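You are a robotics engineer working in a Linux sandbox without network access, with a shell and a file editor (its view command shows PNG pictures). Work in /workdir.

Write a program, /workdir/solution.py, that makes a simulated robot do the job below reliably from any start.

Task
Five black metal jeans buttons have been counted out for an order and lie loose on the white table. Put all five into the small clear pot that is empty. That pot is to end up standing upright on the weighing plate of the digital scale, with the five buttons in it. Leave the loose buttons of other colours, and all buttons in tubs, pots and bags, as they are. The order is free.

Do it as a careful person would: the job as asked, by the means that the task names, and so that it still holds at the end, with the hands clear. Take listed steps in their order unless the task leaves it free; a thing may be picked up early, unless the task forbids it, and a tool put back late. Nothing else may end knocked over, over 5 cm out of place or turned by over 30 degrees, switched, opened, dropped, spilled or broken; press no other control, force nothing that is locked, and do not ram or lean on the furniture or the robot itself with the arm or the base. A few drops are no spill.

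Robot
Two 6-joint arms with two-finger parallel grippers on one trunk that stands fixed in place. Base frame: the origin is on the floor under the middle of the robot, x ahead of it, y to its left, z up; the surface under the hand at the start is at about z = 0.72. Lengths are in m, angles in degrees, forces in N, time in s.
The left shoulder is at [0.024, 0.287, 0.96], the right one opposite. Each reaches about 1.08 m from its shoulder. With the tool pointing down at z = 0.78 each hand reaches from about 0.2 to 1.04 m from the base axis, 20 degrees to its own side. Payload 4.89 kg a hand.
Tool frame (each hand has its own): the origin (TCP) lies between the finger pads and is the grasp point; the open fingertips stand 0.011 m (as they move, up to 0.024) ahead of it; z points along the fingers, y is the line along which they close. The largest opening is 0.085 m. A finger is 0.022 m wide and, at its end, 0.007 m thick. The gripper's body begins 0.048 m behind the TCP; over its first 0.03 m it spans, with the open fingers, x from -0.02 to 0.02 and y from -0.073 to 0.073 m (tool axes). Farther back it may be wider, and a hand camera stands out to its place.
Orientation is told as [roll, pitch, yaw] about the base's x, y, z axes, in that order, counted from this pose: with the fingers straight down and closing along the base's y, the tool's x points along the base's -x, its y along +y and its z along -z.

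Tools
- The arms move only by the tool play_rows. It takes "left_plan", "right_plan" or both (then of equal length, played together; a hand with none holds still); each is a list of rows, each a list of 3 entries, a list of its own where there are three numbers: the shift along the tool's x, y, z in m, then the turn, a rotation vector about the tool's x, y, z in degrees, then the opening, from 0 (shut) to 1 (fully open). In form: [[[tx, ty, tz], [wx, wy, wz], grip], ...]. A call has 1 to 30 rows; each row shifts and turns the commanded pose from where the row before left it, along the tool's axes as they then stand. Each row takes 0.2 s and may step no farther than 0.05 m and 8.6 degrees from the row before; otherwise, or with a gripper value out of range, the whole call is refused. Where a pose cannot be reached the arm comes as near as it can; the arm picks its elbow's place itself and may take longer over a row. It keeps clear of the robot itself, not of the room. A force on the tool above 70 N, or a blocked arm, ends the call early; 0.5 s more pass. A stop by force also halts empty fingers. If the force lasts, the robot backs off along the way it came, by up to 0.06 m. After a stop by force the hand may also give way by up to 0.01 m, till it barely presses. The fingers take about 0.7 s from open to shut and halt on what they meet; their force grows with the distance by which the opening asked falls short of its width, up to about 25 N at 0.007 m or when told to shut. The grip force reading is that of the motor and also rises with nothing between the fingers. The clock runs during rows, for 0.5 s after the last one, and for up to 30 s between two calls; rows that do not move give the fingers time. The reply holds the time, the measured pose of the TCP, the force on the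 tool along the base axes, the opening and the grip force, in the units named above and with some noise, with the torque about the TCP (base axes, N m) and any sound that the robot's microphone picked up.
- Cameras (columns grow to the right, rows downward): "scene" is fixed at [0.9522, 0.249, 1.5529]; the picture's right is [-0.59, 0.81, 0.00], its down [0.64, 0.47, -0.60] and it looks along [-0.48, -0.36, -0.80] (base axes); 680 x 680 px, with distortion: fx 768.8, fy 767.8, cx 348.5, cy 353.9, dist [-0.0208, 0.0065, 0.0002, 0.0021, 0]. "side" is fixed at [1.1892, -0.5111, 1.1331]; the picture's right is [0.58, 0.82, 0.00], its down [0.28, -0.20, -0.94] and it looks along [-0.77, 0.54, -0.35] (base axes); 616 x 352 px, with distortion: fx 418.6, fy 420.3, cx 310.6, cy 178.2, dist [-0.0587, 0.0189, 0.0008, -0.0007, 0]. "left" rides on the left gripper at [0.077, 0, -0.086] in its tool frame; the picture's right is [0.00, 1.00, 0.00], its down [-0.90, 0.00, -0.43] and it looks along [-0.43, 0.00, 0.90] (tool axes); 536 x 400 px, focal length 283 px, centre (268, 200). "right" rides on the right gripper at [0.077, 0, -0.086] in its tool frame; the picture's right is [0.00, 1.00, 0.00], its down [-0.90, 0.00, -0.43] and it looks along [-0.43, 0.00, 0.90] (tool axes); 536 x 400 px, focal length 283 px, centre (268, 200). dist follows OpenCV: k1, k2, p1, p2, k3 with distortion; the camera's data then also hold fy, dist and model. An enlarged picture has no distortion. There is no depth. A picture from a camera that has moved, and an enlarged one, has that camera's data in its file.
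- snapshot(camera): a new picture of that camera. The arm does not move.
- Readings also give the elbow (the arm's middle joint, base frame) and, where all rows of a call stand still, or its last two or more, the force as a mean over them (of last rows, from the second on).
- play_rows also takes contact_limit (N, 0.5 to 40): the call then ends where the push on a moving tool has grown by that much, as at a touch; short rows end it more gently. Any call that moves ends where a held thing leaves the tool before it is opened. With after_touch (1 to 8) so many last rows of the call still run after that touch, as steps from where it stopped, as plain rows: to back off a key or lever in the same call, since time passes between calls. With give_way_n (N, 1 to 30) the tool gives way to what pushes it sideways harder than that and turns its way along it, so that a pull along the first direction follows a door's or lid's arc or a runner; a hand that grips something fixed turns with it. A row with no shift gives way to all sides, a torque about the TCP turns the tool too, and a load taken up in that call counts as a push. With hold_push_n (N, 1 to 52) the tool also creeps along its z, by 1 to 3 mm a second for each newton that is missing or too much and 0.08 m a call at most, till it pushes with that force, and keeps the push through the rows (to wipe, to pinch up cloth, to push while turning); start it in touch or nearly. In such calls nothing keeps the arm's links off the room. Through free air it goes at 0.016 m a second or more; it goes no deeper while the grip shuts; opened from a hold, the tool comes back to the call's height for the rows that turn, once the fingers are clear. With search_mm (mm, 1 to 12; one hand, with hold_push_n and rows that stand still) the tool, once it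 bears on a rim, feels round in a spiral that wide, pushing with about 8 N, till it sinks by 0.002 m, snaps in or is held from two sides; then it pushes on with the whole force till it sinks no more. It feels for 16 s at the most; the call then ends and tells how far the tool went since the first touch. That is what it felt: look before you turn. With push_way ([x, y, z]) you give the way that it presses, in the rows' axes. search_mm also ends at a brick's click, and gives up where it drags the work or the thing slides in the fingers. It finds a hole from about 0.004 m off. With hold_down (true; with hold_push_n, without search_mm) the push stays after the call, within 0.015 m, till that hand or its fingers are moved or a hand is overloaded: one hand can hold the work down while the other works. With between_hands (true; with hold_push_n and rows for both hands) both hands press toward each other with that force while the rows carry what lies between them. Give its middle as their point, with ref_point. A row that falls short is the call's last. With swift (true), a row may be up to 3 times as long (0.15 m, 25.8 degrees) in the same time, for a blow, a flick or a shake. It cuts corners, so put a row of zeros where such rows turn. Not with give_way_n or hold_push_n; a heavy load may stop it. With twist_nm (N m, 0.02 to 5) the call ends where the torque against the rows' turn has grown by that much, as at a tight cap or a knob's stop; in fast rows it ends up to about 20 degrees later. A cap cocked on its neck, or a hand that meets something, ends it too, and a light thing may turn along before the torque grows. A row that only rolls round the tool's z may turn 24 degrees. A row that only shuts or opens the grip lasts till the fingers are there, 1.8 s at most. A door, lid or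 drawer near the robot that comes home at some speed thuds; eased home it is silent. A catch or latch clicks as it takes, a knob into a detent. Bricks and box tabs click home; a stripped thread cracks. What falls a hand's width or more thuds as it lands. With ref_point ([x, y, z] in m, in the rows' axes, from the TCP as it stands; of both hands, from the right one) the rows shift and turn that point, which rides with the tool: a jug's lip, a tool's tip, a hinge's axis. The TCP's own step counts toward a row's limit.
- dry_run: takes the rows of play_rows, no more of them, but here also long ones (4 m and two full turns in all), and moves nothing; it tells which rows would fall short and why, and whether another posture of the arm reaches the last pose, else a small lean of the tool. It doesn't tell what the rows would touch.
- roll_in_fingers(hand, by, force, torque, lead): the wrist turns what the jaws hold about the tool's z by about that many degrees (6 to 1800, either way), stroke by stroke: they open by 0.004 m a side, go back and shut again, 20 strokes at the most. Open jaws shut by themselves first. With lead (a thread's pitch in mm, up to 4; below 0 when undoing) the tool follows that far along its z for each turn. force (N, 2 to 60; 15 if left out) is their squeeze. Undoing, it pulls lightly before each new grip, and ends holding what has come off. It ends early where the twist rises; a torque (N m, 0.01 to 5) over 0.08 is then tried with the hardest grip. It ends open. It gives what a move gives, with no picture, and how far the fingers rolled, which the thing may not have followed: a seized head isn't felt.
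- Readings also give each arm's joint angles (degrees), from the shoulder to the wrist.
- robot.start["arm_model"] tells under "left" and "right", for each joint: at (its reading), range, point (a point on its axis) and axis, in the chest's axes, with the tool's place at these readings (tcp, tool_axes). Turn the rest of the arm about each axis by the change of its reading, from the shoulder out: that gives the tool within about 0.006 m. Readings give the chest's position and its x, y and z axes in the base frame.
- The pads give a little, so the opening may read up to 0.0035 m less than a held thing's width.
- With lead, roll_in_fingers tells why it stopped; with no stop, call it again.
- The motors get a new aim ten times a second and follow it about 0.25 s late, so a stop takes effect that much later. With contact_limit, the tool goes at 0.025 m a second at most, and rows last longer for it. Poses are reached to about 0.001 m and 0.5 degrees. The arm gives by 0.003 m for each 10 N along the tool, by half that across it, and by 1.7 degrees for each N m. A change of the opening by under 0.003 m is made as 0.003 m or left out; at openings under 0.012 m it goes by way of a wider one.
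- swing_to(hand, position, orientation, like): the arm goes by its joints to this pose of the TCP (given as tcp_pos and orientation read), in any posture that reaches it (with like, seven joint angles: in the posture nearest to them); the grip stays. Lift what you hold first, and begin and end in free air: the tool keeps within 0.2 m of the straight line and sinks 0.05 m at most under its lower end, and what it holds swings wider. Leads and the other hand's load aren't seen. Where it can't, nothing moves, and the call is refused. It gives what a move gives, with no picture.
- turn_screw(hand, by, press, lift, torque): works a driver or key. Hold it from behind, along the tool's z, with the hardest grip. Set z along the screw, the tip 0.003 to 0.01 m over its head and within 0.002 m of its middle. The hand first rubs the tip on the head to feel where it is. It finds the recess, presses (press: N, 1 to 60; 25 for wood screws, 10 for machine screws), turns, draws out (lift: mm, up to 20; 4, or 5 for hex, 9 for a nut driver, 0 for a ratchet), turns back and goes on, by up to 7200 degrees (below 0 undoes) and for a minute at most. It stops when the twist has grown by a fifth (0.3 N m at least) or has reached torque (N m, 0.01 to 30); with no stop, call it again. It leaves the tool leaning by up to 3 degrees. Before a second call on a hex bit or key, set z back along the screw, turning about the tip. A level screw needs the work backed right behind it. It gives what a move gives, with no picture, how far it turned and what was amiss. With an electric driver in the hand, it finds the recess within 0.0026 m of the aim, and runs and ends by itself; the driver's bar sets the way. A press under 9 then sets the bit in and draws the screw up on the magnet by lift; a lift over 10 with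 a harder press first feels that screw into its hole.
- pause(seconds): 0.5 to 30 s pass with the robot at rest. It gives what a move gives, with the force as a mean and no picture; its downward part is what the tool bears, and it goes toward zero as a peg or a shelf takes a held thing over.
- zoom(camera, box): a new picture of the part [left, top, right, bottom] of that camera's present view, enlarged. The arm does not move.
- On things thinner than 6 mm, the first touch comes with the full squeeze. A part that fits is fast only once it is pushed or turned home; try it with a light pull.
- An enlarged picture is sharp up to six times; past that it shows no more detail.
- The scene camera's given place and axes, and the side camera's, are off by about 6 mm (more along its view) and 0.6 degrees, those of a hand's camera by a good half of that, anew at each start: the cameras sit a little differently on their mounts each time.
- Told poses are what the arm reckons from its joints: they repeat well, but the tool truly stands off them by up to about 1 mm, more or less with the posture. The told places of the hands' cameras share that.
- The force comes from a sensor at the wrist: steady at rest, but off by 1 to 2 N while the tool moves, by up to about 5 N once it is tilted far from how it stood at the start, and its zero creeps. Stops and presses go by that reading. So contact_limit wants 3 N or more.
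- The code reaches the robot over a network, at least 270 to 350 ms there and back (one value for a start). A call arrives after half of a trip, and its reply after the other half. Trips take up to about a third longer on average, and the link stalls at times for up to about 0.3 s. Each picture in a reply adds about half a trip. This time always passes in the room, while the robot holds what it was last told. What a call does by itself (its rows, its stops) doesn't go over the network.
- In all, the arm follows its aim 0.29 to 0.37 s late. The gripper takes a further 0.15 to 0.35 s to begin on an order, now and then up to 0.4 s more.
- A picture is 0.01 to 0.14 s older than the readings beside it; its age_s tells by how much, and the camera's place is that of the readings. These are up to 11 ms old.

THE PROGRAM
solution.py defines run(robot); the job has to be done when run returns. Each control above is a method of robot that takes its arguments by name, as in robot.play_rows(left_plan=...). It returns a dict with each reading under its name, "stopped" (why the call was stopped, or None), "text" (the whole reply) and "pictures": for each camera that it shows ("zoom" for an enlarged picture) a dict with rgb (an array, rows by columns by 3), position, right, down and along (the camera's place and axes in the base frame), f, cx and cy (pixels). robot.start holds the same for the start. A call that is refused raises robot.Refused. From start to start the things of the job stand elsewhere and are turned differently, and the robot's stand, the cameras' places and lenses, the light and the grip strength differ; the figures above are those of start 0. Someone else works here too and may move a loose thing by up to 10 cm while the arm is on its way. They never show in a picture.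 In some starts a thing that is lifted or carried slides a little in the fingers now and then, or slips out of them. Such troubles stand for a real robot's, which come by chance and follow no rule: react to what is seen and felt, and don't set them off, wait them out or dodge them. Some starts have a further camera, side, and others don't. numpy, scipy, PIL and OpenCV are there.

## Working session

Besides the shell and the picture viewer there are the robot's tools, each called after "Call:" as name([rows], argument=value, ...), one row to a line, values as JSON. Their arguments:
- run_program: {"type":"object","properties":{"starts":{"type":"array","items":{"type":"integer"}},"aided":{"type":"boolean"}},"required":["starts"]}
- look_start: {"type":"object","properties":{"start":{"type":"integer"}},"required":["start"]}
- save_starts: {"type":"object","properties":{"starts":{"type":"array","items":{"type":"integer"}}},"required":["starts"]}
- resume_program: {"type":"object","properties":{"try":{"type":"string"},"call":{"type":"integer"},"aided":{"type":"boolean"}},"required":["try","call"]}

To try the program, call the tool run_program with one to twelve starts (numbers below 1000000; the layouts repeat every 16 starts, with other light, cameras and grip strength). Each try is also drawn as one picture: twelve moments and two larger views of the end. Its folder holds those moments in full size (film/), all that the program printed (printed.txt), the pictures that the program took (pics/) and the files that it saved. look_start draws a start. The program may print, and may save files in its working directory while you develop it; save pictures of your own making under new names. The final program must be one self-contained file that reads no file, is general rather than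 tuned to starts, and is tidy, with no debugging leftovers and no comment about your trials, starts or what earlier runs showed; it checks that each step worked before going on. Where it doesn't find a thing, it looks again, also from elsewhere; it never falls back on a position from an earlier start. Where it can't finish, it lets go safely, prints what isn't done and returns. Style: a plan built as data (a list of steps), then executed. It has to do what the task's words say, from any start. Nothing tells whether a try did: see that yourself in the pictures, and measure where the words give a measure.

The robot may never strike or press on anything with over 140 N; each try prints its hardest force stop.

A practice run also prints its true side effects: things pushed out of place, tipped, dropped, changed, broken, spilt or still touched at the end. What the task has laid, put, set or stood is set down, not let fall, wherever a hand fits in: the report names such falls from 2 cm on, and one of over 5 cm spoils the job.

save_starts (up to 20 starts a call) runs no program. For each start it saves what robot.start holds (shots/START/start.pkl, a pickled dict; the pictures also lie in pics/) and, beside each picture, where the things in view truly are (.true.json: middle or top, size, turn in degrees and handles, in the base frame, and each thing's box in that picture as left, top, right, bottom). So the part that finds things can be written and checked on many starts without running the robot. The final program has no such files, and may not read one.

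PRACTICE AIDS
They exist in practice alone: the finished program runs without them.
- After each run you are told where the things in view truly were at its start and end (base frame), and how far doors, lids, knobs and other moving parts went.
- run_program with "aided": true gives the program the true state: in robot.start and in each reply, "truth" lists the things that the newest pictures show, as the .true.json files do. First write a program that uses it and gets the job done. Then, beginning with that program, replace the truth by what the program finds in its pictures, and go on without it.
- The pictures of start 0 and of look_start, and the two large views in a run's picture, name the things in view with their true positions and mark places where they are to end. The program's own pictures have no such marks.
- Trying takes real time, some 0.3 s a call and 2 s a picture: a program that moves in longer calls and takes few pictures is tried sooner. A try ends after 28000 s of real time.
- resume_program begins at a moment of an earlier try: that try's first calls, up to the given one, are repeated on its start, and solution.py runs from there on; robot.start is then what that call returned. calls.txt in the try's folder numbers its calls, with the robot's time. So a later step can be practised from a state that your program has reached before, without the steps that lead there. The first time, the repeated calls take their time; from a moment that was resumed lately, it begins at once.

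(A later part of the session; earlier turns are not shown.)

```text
truly, at the start (base frame, m): 17 mm jeans button middle [0.552, -0.064, 0.724], turned 61.0 degrees; weighing pot middle [0.64, -0.11, 0.742], turned 102.0 degrees; 17 mm jeans button middle [0.574, 0.061, 0.724], turned 85.0 degrees; 17 mm jeans button middle [0.572, -0.013, 0.724], turned -150.0 degrees; 17 mm jeans button middle [0.505, -0.069, 0.724], turned 15.0 degrees; 17 mm jeans button middle [0.63, -0.029, 0.724], turned -116.0 degrees; digital scale pan top [0.847, 0.001, 0.738], turned 86.0 degrees; folded cloth middle [0.587, -0.338, 0.722], its own corners [[0.712, -0.456, 0.721], [0.712, -0.213, 0.721], [0.646, -0.212, 0.722], [0.636, -0.464, 0.721]], 61% lying open; 14 mm shank button middle [0.736, -0.356, 0.727], turned -129.0 degrees; 17 mm jeans button middle [0.73, -0.37, 0.73], turned 29.0 degrees; 14 mm shank button middle [0.725, -0.387, 0.73], turned -76.0 degrees; big tub lid middle [0.538, 0.24, 0.725], turned 90.0 degrees; 14 mm shank button middle [0.745, -0.364, 0.726], turned -31.0 degrees; 14 mm shank button middle [0.738, -0.373, 0.726], turned 162.0 degrees; 20 mm copper jeans button middle [0.742, -0.387, 0.733], turned -21.0 degrees; 14 mm shank button middle [0.734, -0.386, 0.728], turned 173.0 degrees
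truly, at the end (base frame, m): 17 mm jeans button middle [0.827, 0.016, 0.745], turned 57.0 degrees; weighing pot middle [0.848, 0.004, 0.76], turned 87.0 degrees; 17 mm jeans button middle [0.847, 0.016, 0.745], turned 58.0 degrees; 17 mm jeans button middle [0.871, -0.009, 0.745], turned -120.0 degrees; 17 mm jeans button middle [0.872, 0.013, 0.745], turned -4.0 degrees; 17 mm jeans button middle [0.828, -0.006, 0.745], turned -65.0 degrees; digital scale pan top [0.847, 0.001, 0.738], turned 86.0 degrees; folded cloth middle [0.587, -0.338, 0.722], its own corners [[0.712, -0.456, 0.721], [0.712, -0.213, 0.721], [0.646, -0.212, 0.722], [0.636, -0.464, 0.721]], 61% lying open; big tub lid middle [0.538, 0.24, 0.725], turned 90.0 degrees; packing slip middle [0.67, 0.345, 0.72], its own corners [[0.707, 0.293, 0.72], [0.707, 0.397, 0.72], [0.633, 0.397, 0.72], [0.633, 0.293, 0.72]], 100% lying open; 14 mm shank button middle [0.727, -0.451, 0.743], turned -45.0 degrees; 17 mm jeans button middle [0.729, -0.441, 0.737], turned 156.0 degrees; marker cap middle [0.665, 0.26, 0.73], turned 80.0 degrees; 17 mm bronze jeans button middle [0.736, -0.412, 0.739], turned -36.0 degrees; 14 mm shank button middle [0.735, -0.425, 0.738], turned -57.0 degrees; 14 mm shank button middle [0.725, -0.387, 0.73], turned -76.0 degrees
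truly, parts that move: digital scale tare button slides from 0 (shut) to 2 (open) mm: -0 at the start, -0 to -0 on the way, -0 at the end
move the idle hand aside: done
calibrate the hand camera: done
find the scale: done
find the pot: done
find button 1: done
pick up button 1: done
put button 1 into the pot: done
pick up button 2: done
put button 2 into the pot: done
pick up button 3: done
put button 3 into the pot: done
pick up button 4: done
put button 4 into the pot: done
pick up button 5: done
put button 5 into the pot: done
stand the pot on the weighing plate: done
take the hand clear: done
The job is done.

start 4003: the program ran to its end; ended at 193 s after 109 calls; force stops 0; side effects: none; picture: runs/022_start4003/film.png
truly, at the start (base frame, m): 17 mm jeans button middle [0.531, -0.139, 0.724], turned 24.0 degrees; weighing pot middle [0.657, -0.051, 0.742], turned 106.0 degrees; 17 mm jeans button middle [0.589, 0.14, 0.724], turned -29.0 degrees; 17 mm jeans button middle [0.52, 0.032, 0.724], turned -141.0 degrees; 17 mm jeans button middle [0.552, 0.093, 0.724], turned -32.0 degrees; 17 mm jeans button middle [0.47, -0.049, 0.724], turned -24.0 degrees; digital scale pan top [0.847, 0.051, 0.738], turned 86.0 degrees; big button tub middle [0.786, -0.331, 0.764], turned 88.0 degrees; 17 mm jeans button middle [0.73, -0.32, 0.73], turned 29.0 degrees; 20 mm copper jeans button middle [0.742, -0.337, 0.733], turned -21.0 degrees; 14 mm shank button middle [0.736, -0.306, 0.727], turned -129.0 degrees; 17 mm bronze jeans button middle [0.736, -0.362, 0.739], turned -36.0 degrees; 14 mm shank button middle [0.725, -0.337, 0.73], turned -76.0 degrees; 14 mm shank button middle [0.74, -0.349, 0.735], turned 100.0 degrees; 14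 mm shank button middle [0.749, -0.354, 0.737], turned 152.0 degrees; 17 mm jeans button middle [0.757, -0.345, 0.737], turned -38.0 degrees
truly, at the end (base frame, m): 17 mm jeans button middle [0.826, 0.043, 0.745], turned -65.0 degrees; weighing pot middle [0.848, 0.051, 0.76], turned 86.0 degrees; 17 mm jeans button middle [0.847, 0.041, 0.745], turned -62.0 degrees; 17 mm jeans button middle [0.826, 0.064, 0.745], turned 178.0 degrees; 17 mm jeans button middle [0.87, 0.04, 0.745], turned -26.0 degrees; 17 mm jeans button middle [0.872, 0.062, 0.745], turned -65.0 degrees; digital scale pan top [0.847, 0.051, 0.738], turned 86.0 degrees; big tub lid middle [0.538, 0.29, 0.725], turned 90.0 degrees; folded cloth middle [0.587, -0.288, 0.722], its own corners [[0.712, -0.406, 0.721], [0.712, -0.163, 0.721], [0.646, -0.162, 0.722], [0.636, -0.414, 0.721]], 61% lying open; packing slip middle [0.67, 0.395, 0.72], its own corners [[0.707, 0.343, 0.72], [0.707, 0.447, 0.72], [0.633, 0.447, 0.72], [0.633, 0.343, 0.72]], 100% lying open; marker cap middle [0.665, 0.31, 0.73], turned 80.0 degrees; 14 mm shank button middle [0.727, -0.401, 0.743], turned -45.0 degrees; pot lid middle [0.305, 0.27, 0.725], turned 90.0 degrees; folded cloth middle [0.588, -0.61, 0.721], its own corners [[0.489, -0.791, 0.721], [0.499, -0.438, 0.721], [0.504, -0.444, 0.722], [0.495, -0.788, 0.722]], 54% lying open; 14 mm shank button middle [0.724, -0.401, 0.737], turned -104.0 degrees; 17 mm jeans button middle [0.729, -0.391, 0.737], turned 156.0 degrees
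truly, parts that move: digital scale tare button slides from 0 (shut) to 2 (open) mm: -0 at the start, -0 to -0 on the way, -0 at the end
move the idle hand aside: done
calibrate the hand camera: done
find the scale: done
find the pot: done
find button 1: done
pick up button 1: done
put button 1 into the pot: done
pick up button 2: done
put button 2 into the pot: done
pick up button 3: done
put button 3 into the pot: done
pick up button 4: done
put button 4 into the pot: done
pick up button 5: done
put button 5 into the pot: done
stand the pot on the weighing plate: done
take the hand clear: done
The job is done.

start 70005: the program ran to its end; ended at 206 s after 109 calls; force stops 0; side effects: none; picture: runs/022_start70005/film.png
truly, at the start (base frame, m): 17 mm jeans button middle [0.656, -0.154, 0.724], turned 142.0 degrees; weighing pot middle [0.495, -0.186, 0.742], turned -90.0 degrees; 17 mm jeans button middle [0.472, 0.007, 0.724], turned 66.0 degrees; 17 mm jeans button middle [0.607, -0.048, 0.724], turned -18.0 degrees; 17 mm jeans button middle [0.416, -0.164, 0.724], turned 64.0 degrees; 17 mm jeans button middle [0.538, 0.029, 0.724], turned 177.0 degrees; digital scale pan top [0.797, -0.049, 0.738], turned 86.0 degrees; 17 mm bronze jeans button middle [0.686, -0.462, 0.739], turned -36.0 degrees; 14 mm shank button middle [0.677, -0.501, 0.743], turned -45.0 degrees; big button tub middle [0.736, -0.431, 0.764], turned 88.0 degrees; 14 mm shank button middle [0.685, -0.475, 0.738], turned -57.0 degrees; 14 mm shank button middle [0.698, -0.47, 0.741], turned -63.0 degrees; 17 mm jeans button middle [0.691, -0.487, 0.742], turned 170.0 degrees; 14 mm shank button middle [0.69, -0.449, 0.735], turned 100.0 degrees; 17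 mm jeans button middle [0.679, -0.491, 0.737], turned 156.0 degrees; 20 mm copper jeans button middle [0.692, -0.437, 0.733], turned -21.0 degrees
truly, at the end (base frame, m): 17 mm jeans button middle [0.777, -0.036, 0.745], turned 115.0 degrees; weighing pot middle [0.798, -0.049, 0.76], turned -94.0 degrees; 17 mm jeans button middle [0.822, -0.039, 0.745], turned 55.0 degrees; 17 mm jeans button middle [0.82, -0.061, 0.745], turned -5.0 degrees; 17 mm jeans button middle [0.776, -0.059, 0.745], turned 59.0 degrees; 17 mm jeans button middle [0.795, -0.059, 0.745], turned 148.0 degrees; digital scale pan top [0.797, -0.049, 0.738], turned 86.0 degrees; folded cloth middle [0.537, -0.388, 0.722], its own corners [[0.662, -0.506, 0.721], [0.662, -0.263, 0.721], [0.596, -0.262, 0.722], [0.586, -0.514, 0.721]], 61% lying open; 14 mm shank button middle [0.677, -0.501, 0.743], turned -45.0 degrees; 14 mm shank button middle [0.675, -0.437, 0.73], turned -76.0 degrees; 17 mm bronze jeans button middle [0.686, -0.462, 0.739], turned -36.0 degrees; 14 mm shank button middle [0.685, -0.475, 0.738], turned -57.0 degrees; 17 mm jeans button middle [0.679, -0.491, 0.737], turned 156.0 degrees; packing slip middle [0.62, 0.295, 0.72], its own corners [[0.657, 0.243, 0.72], [0.657, 0.347, 0.72], [0.583, 0.347, 0.72], [0.583, 0.243, 0.72]], 100% lying open; 17 mm jeans button middle [0.68, -0.42, 0.73], turned 29.0 degrees; 14 mm shank button middle [0.69, -0.449, 0.735], turned 100.0 degrees
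truly, parts that move: digital scale tare button slides from 0 (shut) to 2 (open) mm: -0 at the start, -0 to -0 on the way, -0 at the end
move the idle hand aside: done
calibrate the hand camera: done
find the scale: done
find the pot: done
find button 1: done
pick up button 1: done
put button 1 into the pot: done
pick up button 2: done
put button 2 into the pot: done
pick up button 3: done
put button 3 into the pot: done
pick up button 4: done
put button 4 into the pot: done
pick up button 5: done
put button 5 into the pot: done
stand the pot on the weighing plate: done
take the hand clear: done
The job is done.

start 70010: the program ran to its end; ended at 202 s after 109 calls; force stops 0; side effects: none; picture: runs/022_start70010/film.png
truly, at the start (base frame, m): 17 mm jeans button middle [0.679, -0.023, 0.724], turned -3.0 degrees; weighing pot middle [0.576, -0.134, 0.742], turned 69.0 degrees; 17 mm jeans button middle [0.632, -0.031, 0.724], turned 176.0 degrees; 17 mm jeans button middle [0.484, -0.053, 0.724], turned -70.0 degrees; 17 mm jeans button middle [0.515, 0.106, 0.724], turned -114.0 degrees; 17 mm jeans button middle [0.523, 0.009, 0.724], turned 139.0 degrees; digital scale pan top [0.847, 0.002, 0.738], turned 86.0 degrees; marker cap middle [0.665, 0.26, 0.73], turned 80.0 degrees; marker pen middle [0.714, 0.253, 0.729], turned 80.0 degrees; folded cloth middle [0.588, -0.338, 0.722], its own corners [[0.712, -0.456, 0.721], [0.712, -0.213, 0.721], [0.646, -0.212, 0.722], [0.637, -0.464, 0.721]], 61% lying open; big tub lid middle [0.538, 0.24, 0.725], turned 90.0 degrees; 17 mm bronze jeans button middle [0.737, -0.411, 0.739], turned -36.0 degrees; packing slip middle [0.67, 0.345, 0.72], its own corners [[0.707, 0.293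, 0.72], [0.707, 0.397, 0.72], [0.633, 0.397, 0.72], [0.633, 0.293, 0.72]], 100% lying open; 14 mm shank button middle [0.725, -0.387, 0.73], turned -75.0 degrees; 17 mm jeans button middle [0.73, -0.369, 0.73], turned 29.0 degrees; 14 mm shank button middle [0.727, -0.451, 0.743], turned -45.0 degrees
truly, at the end (base frame, m): 17 mm jeans button middle [0.869, -0.009, 0.745], turned -66.0 degrees; weighing pot middle [0.847, 0.001, 0.76], turned -4.0 degrees; 17 mm jeans button middle [0.824, -0.007, 0.745], turned 116.0 degrees; 17 mm jeans button middle [0.827, 0.013, 0.745], turned 175.0 degrees; 17 mm jeans button middle [0.845, -0.009, 0.745], turned 154.0 degrees; 17 mm jeans button middle [0.87, 0.013, 0.745], turned 54.0 degrees; digital scale pan top [0.847, 0.002, 0.738], turned 86.0 degrees; folded cloth middle [0.588, -0.338, 0.722], its own corners [[0.712, -0.456, 0.721], [0.712, -0.213, 0.721], [0.646, -0.212, 0.722], [0.637, -0.464, 0.721]], 61% lying open; big tub lid middle [0.538, 0.24, 0.725], turned 90.0 degrees; packing slip middle [0.67, 0.345, 0.72], its own corners [[0.707, 0.293, 0.72], [0.707, 0.397, 0.72], [0.633, 0.397, 0.72], [0.633, 0.293, 0.72]], 100% lying open; 14 mm shank button middle [0.727, -0.451, 0.743], turned -45.0 degrees; 17 mm jeans button middle [0.729, -0.441, 0.737], turned 156.0 degrees; 17 mm bronze jeans button middle [0.737, -0.411, 0.739], turned -36.0 degrees; marker cap middle [0.665, 0.26, 0.73], turned 80.0 degrees; 14 mm shank button middle [0.736, -0.425, 0.738], turned -57.0 degrees; 14 mm shank button middle [0.725, -0.387, 0.73], turned -75.0 degrees
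truly, parts that move: digital scale tare button slides from 0 (shut) to 2 (open) mm: -0 at the start, -0 to -0 on the way, -0 at the end
move the idle hand aside: done
calibrate the hand camera: done
find the scale: done
find the pot: done
find button 1: done
pick up button 1: done
put button 1 into the pot: done
pick up button 2: done
put button 2 into the pot: done
pick up button 3: done
put button 3 into the pot: done
pick up button 4: done
put button 4 into the pot: done
pick up button 5: done
put button 5 into the pot: done
stand the pot on the weighing plate: done
take the hand clear: done
The job is done.

start 500011: the program ran to its end; ended at 203 s after 110 calls; force stops 0; side effects: none; picture: runs/022_start500011/film.png
truly, at the start (base frame, m): 17 mm jeans button middle [0.483, 0.004, 0.724], turned 21.0 degrees; weighing pot middle [0.519, -0.17, 0.742], turned -76.0 degrees; 17 mm jeans button middle [0.469, 0.039, 0.724], turned 142.0 degrees; 17 mm jeans button middle [0.661, -0.053, 0.724], turned 17.0 degrees; 17 mm jeans button middle [0.52, -0.066, 0.724], turned -136.0 degrees; 17 mm jeans button middle [0.576, -0.012, 0.724], turned -145.0 degrees; digital scale pan top [0.847, -0.049, 0.738], turned 86.0 degrees; big tub lid middle [0.538, 0.19, 0.725], turned 90.0 degrees; marker cap middle [0.665, 0.21, 0.73], turned 80.0 degrees; packing slip middle [0.67, 0.295, 0.72], its own corners [[0.707, 0.243, 0.72], [0.707, 0.347, 0.72], [0.633, 0.347, 0.72], [0.633, 0.243, 0.72]], 100% lying open; marker pen middle [0.714, 0.203, 0.729], turned 80.0 degrees; folded cloth middle [0.587, -0.388, 0.722], its own corners [[0.712, -0.506, 0.721], [0.712, -0.263, 0.721], [0.646, -0.262, 0.722], [0.636, -0.514, 0.721]],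 61% lying open; small parcel middle [0.69, 0.07, 0.737], turned 94.0 degrees; 14 mm shank button middle [0.736, -0.406, 0.727], turned -129.0 degrees; 17 mm jeans button middle [0.73, -0.42, 0.73], turned 29.0 degrees; big button tub middle [0.786, -0.431, 0.764], turned 88.0 degrees
truly, at the end (base frame, m): 17 mm jeans button middle [0.877, -0.059, 0.749], turned 43.0 degrees; weighing pot middle [0.849, -0.049, 0.76], turned -93.0 degrees; 17 mm jeans button middle [0.865, -0.063, 0.745], turned 117.0 degrees; 17 mm jeans button middle [0.873, -0.044, 0.745], turned 12.0 degrees; 17 mm jeans button middle [0.841, -0.062, 0.745], turned -153.0 degrees; 17 mm jeans button middle [0.842, -0.039, 0.745], turned 176.0 degrees; digital scale pan top [0.847, -0.049, 0.738], turned 86.0 degrees; folded cloth middle [0.587, -0.388, 0.722], its own corners [[0.712, -0.506, 0.721], [0.712, -0.263, 0.721], [0.646, -0.262, 0.722], [0.636, -0.514, 0.721]], 61% lying open; packing slip middle [0.67, 0.295, 0.72], its own corners [[0.707, 0.243, 0.72], [0.707, 0.347, 0.72], [0.633, 0.347, 0.72], [0.633, 0.243, 0.72]], 100% lying open; big tub lid middle [0.538, 0.19, 0.725], turned 90.0 degrees; 14 mm shank button middle [0.727, -0.501, 0.743], turned -45.0 degrees; 14 mm shank button middle [0.725, -0.437, 0.73], turned -76.0 degrees; 17 mm bronze jeans button middle [0.736, -0.462, 0.739], turned -36.0 degrees; 17 mm jeans button middle [0.729, -0.491, 0.737], turned 156.0 degrees; 17 mm jeans button middle [0.73, -0.42, 0.73], turned 29.0 degrees; 14 mm shank button middle [0.735, -0.475, 0.738], turned -57.0 degrees
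truly, parts that move: digital scale tare button slides from 0 (shut) to 2 (open) mm: -0 at the start, -0 to -0 on the way, -0 at the end
move the idle hand aside: done
calibrate the hand camera: done
find the scale: done
find the pot: done
find button 1: done
pick up button 1: done
put button 1 into the pot: done
pick up button 2: done
put button 2 into the pot: done
pick up button 3: done
put button 3 into the pot: done
pick up button 4: done
put button 4 into the pot: done
pick up button 5: done
put button 5 into the pot: done
stand the pot on the weighing plate: done
take the hand clear: done
The job is done.

start 500013: the program ran to its end; ended at 193 s after 109 calls; force stops 0; side effects: none; picture: runs/022_start500013/film.png
truly, at the start (base frame, m): 17 mm jeans button middle [0.578, 0.015, 0.724], turned -150.0 degrees; weighing pot middle [0.585, -0.111, 0.742], turned 91.0 degrees; 17 mm jeans button middle [0.505, -0.109, 0.724], turned -112.0 degrees; 17 mm jeans button middle [0.509, -0.222, 0.724], turned 9.0 degrees; 17 mm jeans button middle [0.545, -0.221, 0.724], turned 135.0 degrees; 17 mm jeans button middle [0.487, 0.013, 0.724], turned 45.0 degrees; digital scale pan top [0.847, -0.048, 0.738], turned 86.0 degrees; marker cap middle [0.665, 0.21, 0.73], turned 80.0 degrees; small parcel middle [0.69, 0.07, 0.737], turned 94.0 degrees; big tub lid middle [0.538, 0.19, 0.725], turned 90.0 degrees; marker pen middle [0.714, 0.203, 0.729], turned 80.0 degrees; packing slip middle [0.67, 0.295, 0.72], its own corners [[0.707, 0.243, 0.72], [0.707, 0.347, 0.72], [0.633, 0.347, 0.72], [0.633, 0.243, 0.72]], 100% lying open; 20 mm bronze jeans button middle [0.787, 0.136, 0.727], turned -98.0 degrees; sorting pot middle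 [0.805, 0.125, 0.742], turned 84.0 degrees; 20 mm bronze jeans button middle [0.787, 0.114, 0.727], turned -150.0 degrees; 20 mm bronze jeans button middle [0.805, 0.125, 0.727], turned 104.0 degrees
truly, at the end (base frame, m): 17 mm jeans button middle [0.871, -0.059, 0.745], turned -123.0 degrees; weighing pot middle [0.849, -0.047, 0.76], turned 86.0 degrees; 17 mm jeans button middle [0.826, -0.056, 0.745], turned -126.0 degrees; 17 mm jeans button middle [0.871, -0.037, 0.745], turned -63.0 degrees; 17 mm jeans button middle [0.828, -0.034, 0.745], turned 115.0 degrees; 17 mm jeans button middle [0.846, -0.057, 0.745], turned 14.0 degrees; digital scale pan top [0.847, -0.048, 0.738], turned 86.0 degrees; folded cloth middle [0.588, -0.388, 0.722], its own corners [[0.712, -0.506, 0.721], [0.712, -0.263, 0.721], [0.646, -0.262, 0.722], [0.637, -0.514, 0.721]], 61% lying open; big tub lid middle [0.538, 0.19, 0.725], turned 90.0 degrees; packing slip middle [0.67, 0.295, 0.72], its own corners [[0.707, 0.243, 0.72], [0.707, 0.347, 0.72], [0.633, 0.347, 0.72], [0.633, 0.243, 0.72]], 100% lying open; 14 mm shank button middle [0.727, -0.501, 0.743], turned -45.0 degrees; 14 mm shank button middle [0.725, -0.437, 0.73], turned -75.0 degrees; 17 mm bronze jeans button middle [0.737, -0.461, 0.739], turned -36.0 degrees; 14 mm shank button middle [0.724, -0.501, 0.737], turned -104.0 degrees; 17 mm jeans button middle [0.729, -0.491, 0.737], turned 156.0 degrees; 17 mm jeans button middle [0.73, -0.419, 0.73], turned 29.0 degrees
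truly, parts that move: digital scale tare button slides from 0 (shut) to 2 (open) mm: -0 at the start, -0 to -0 on the way, -0 at the end
move the idle hand aside: done
calibrate the hand camera: done
find the scale: done
find the pot: done
find button 1: done
pick up button 1: done
put button 1 into the pot: done
pick up button 2: done
put button 2 into the pot: done
pick up button 3: done
put button 3 into the pot: done
pick up button 4: done
put button 4 into the pot: done
pick up button 5: done
put button 5 into the pot: done
stand the pot on the weighing plate: done
take the hand clear: done
The job is done.
```

```bash
cd /workdir && md5sum solution.py dev/core.py && ls -d runs/021_* runs/022_* | wc -l && grep -l "The job is done" runs/02[12]_*/printed.txt | wc -l && grep -v ": done\|The job is done" runs/02[12]_*/printed.txt; grep "make room" runs/02[12]_*/printed.txt
```

```text
2472cc205c03512edd1f17a0de26d968  solution.py
2472cc205c03512edd1f17a0de26d968  dev/core.py
24
24
runs/021_start101/printed.txt:put button 5 into the pot: what the hand held has slipped out
runs/021_start102/printed.txt:put button 4 into the pot: what the hand held has slipped out
runs/021_start110/printed.txt:put button 1 into the pot: what the hand held has slipped out
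runs/021_start110/printed.txt:put button 2 into the pot: what the hand held has slipped out
runs/021_start110/printed.txt:put button 3 into the pot: what the hand held has slipped out
runs/022_start115/printed.txt:put button 1 into the pot: what the hand held has slipped out
runs/022_start115/printed.txt:put button 1 into the pot: what the hand held has slipped out
runs/022_start4001/printed.txt:put button 1 into the pot: what the hand held has slipped out
runs/022_start4001/printed.txt:pick up button 1: the fingers did not get hold of the button
runs/022_start115/printed.txt:make room at button 5: done
```

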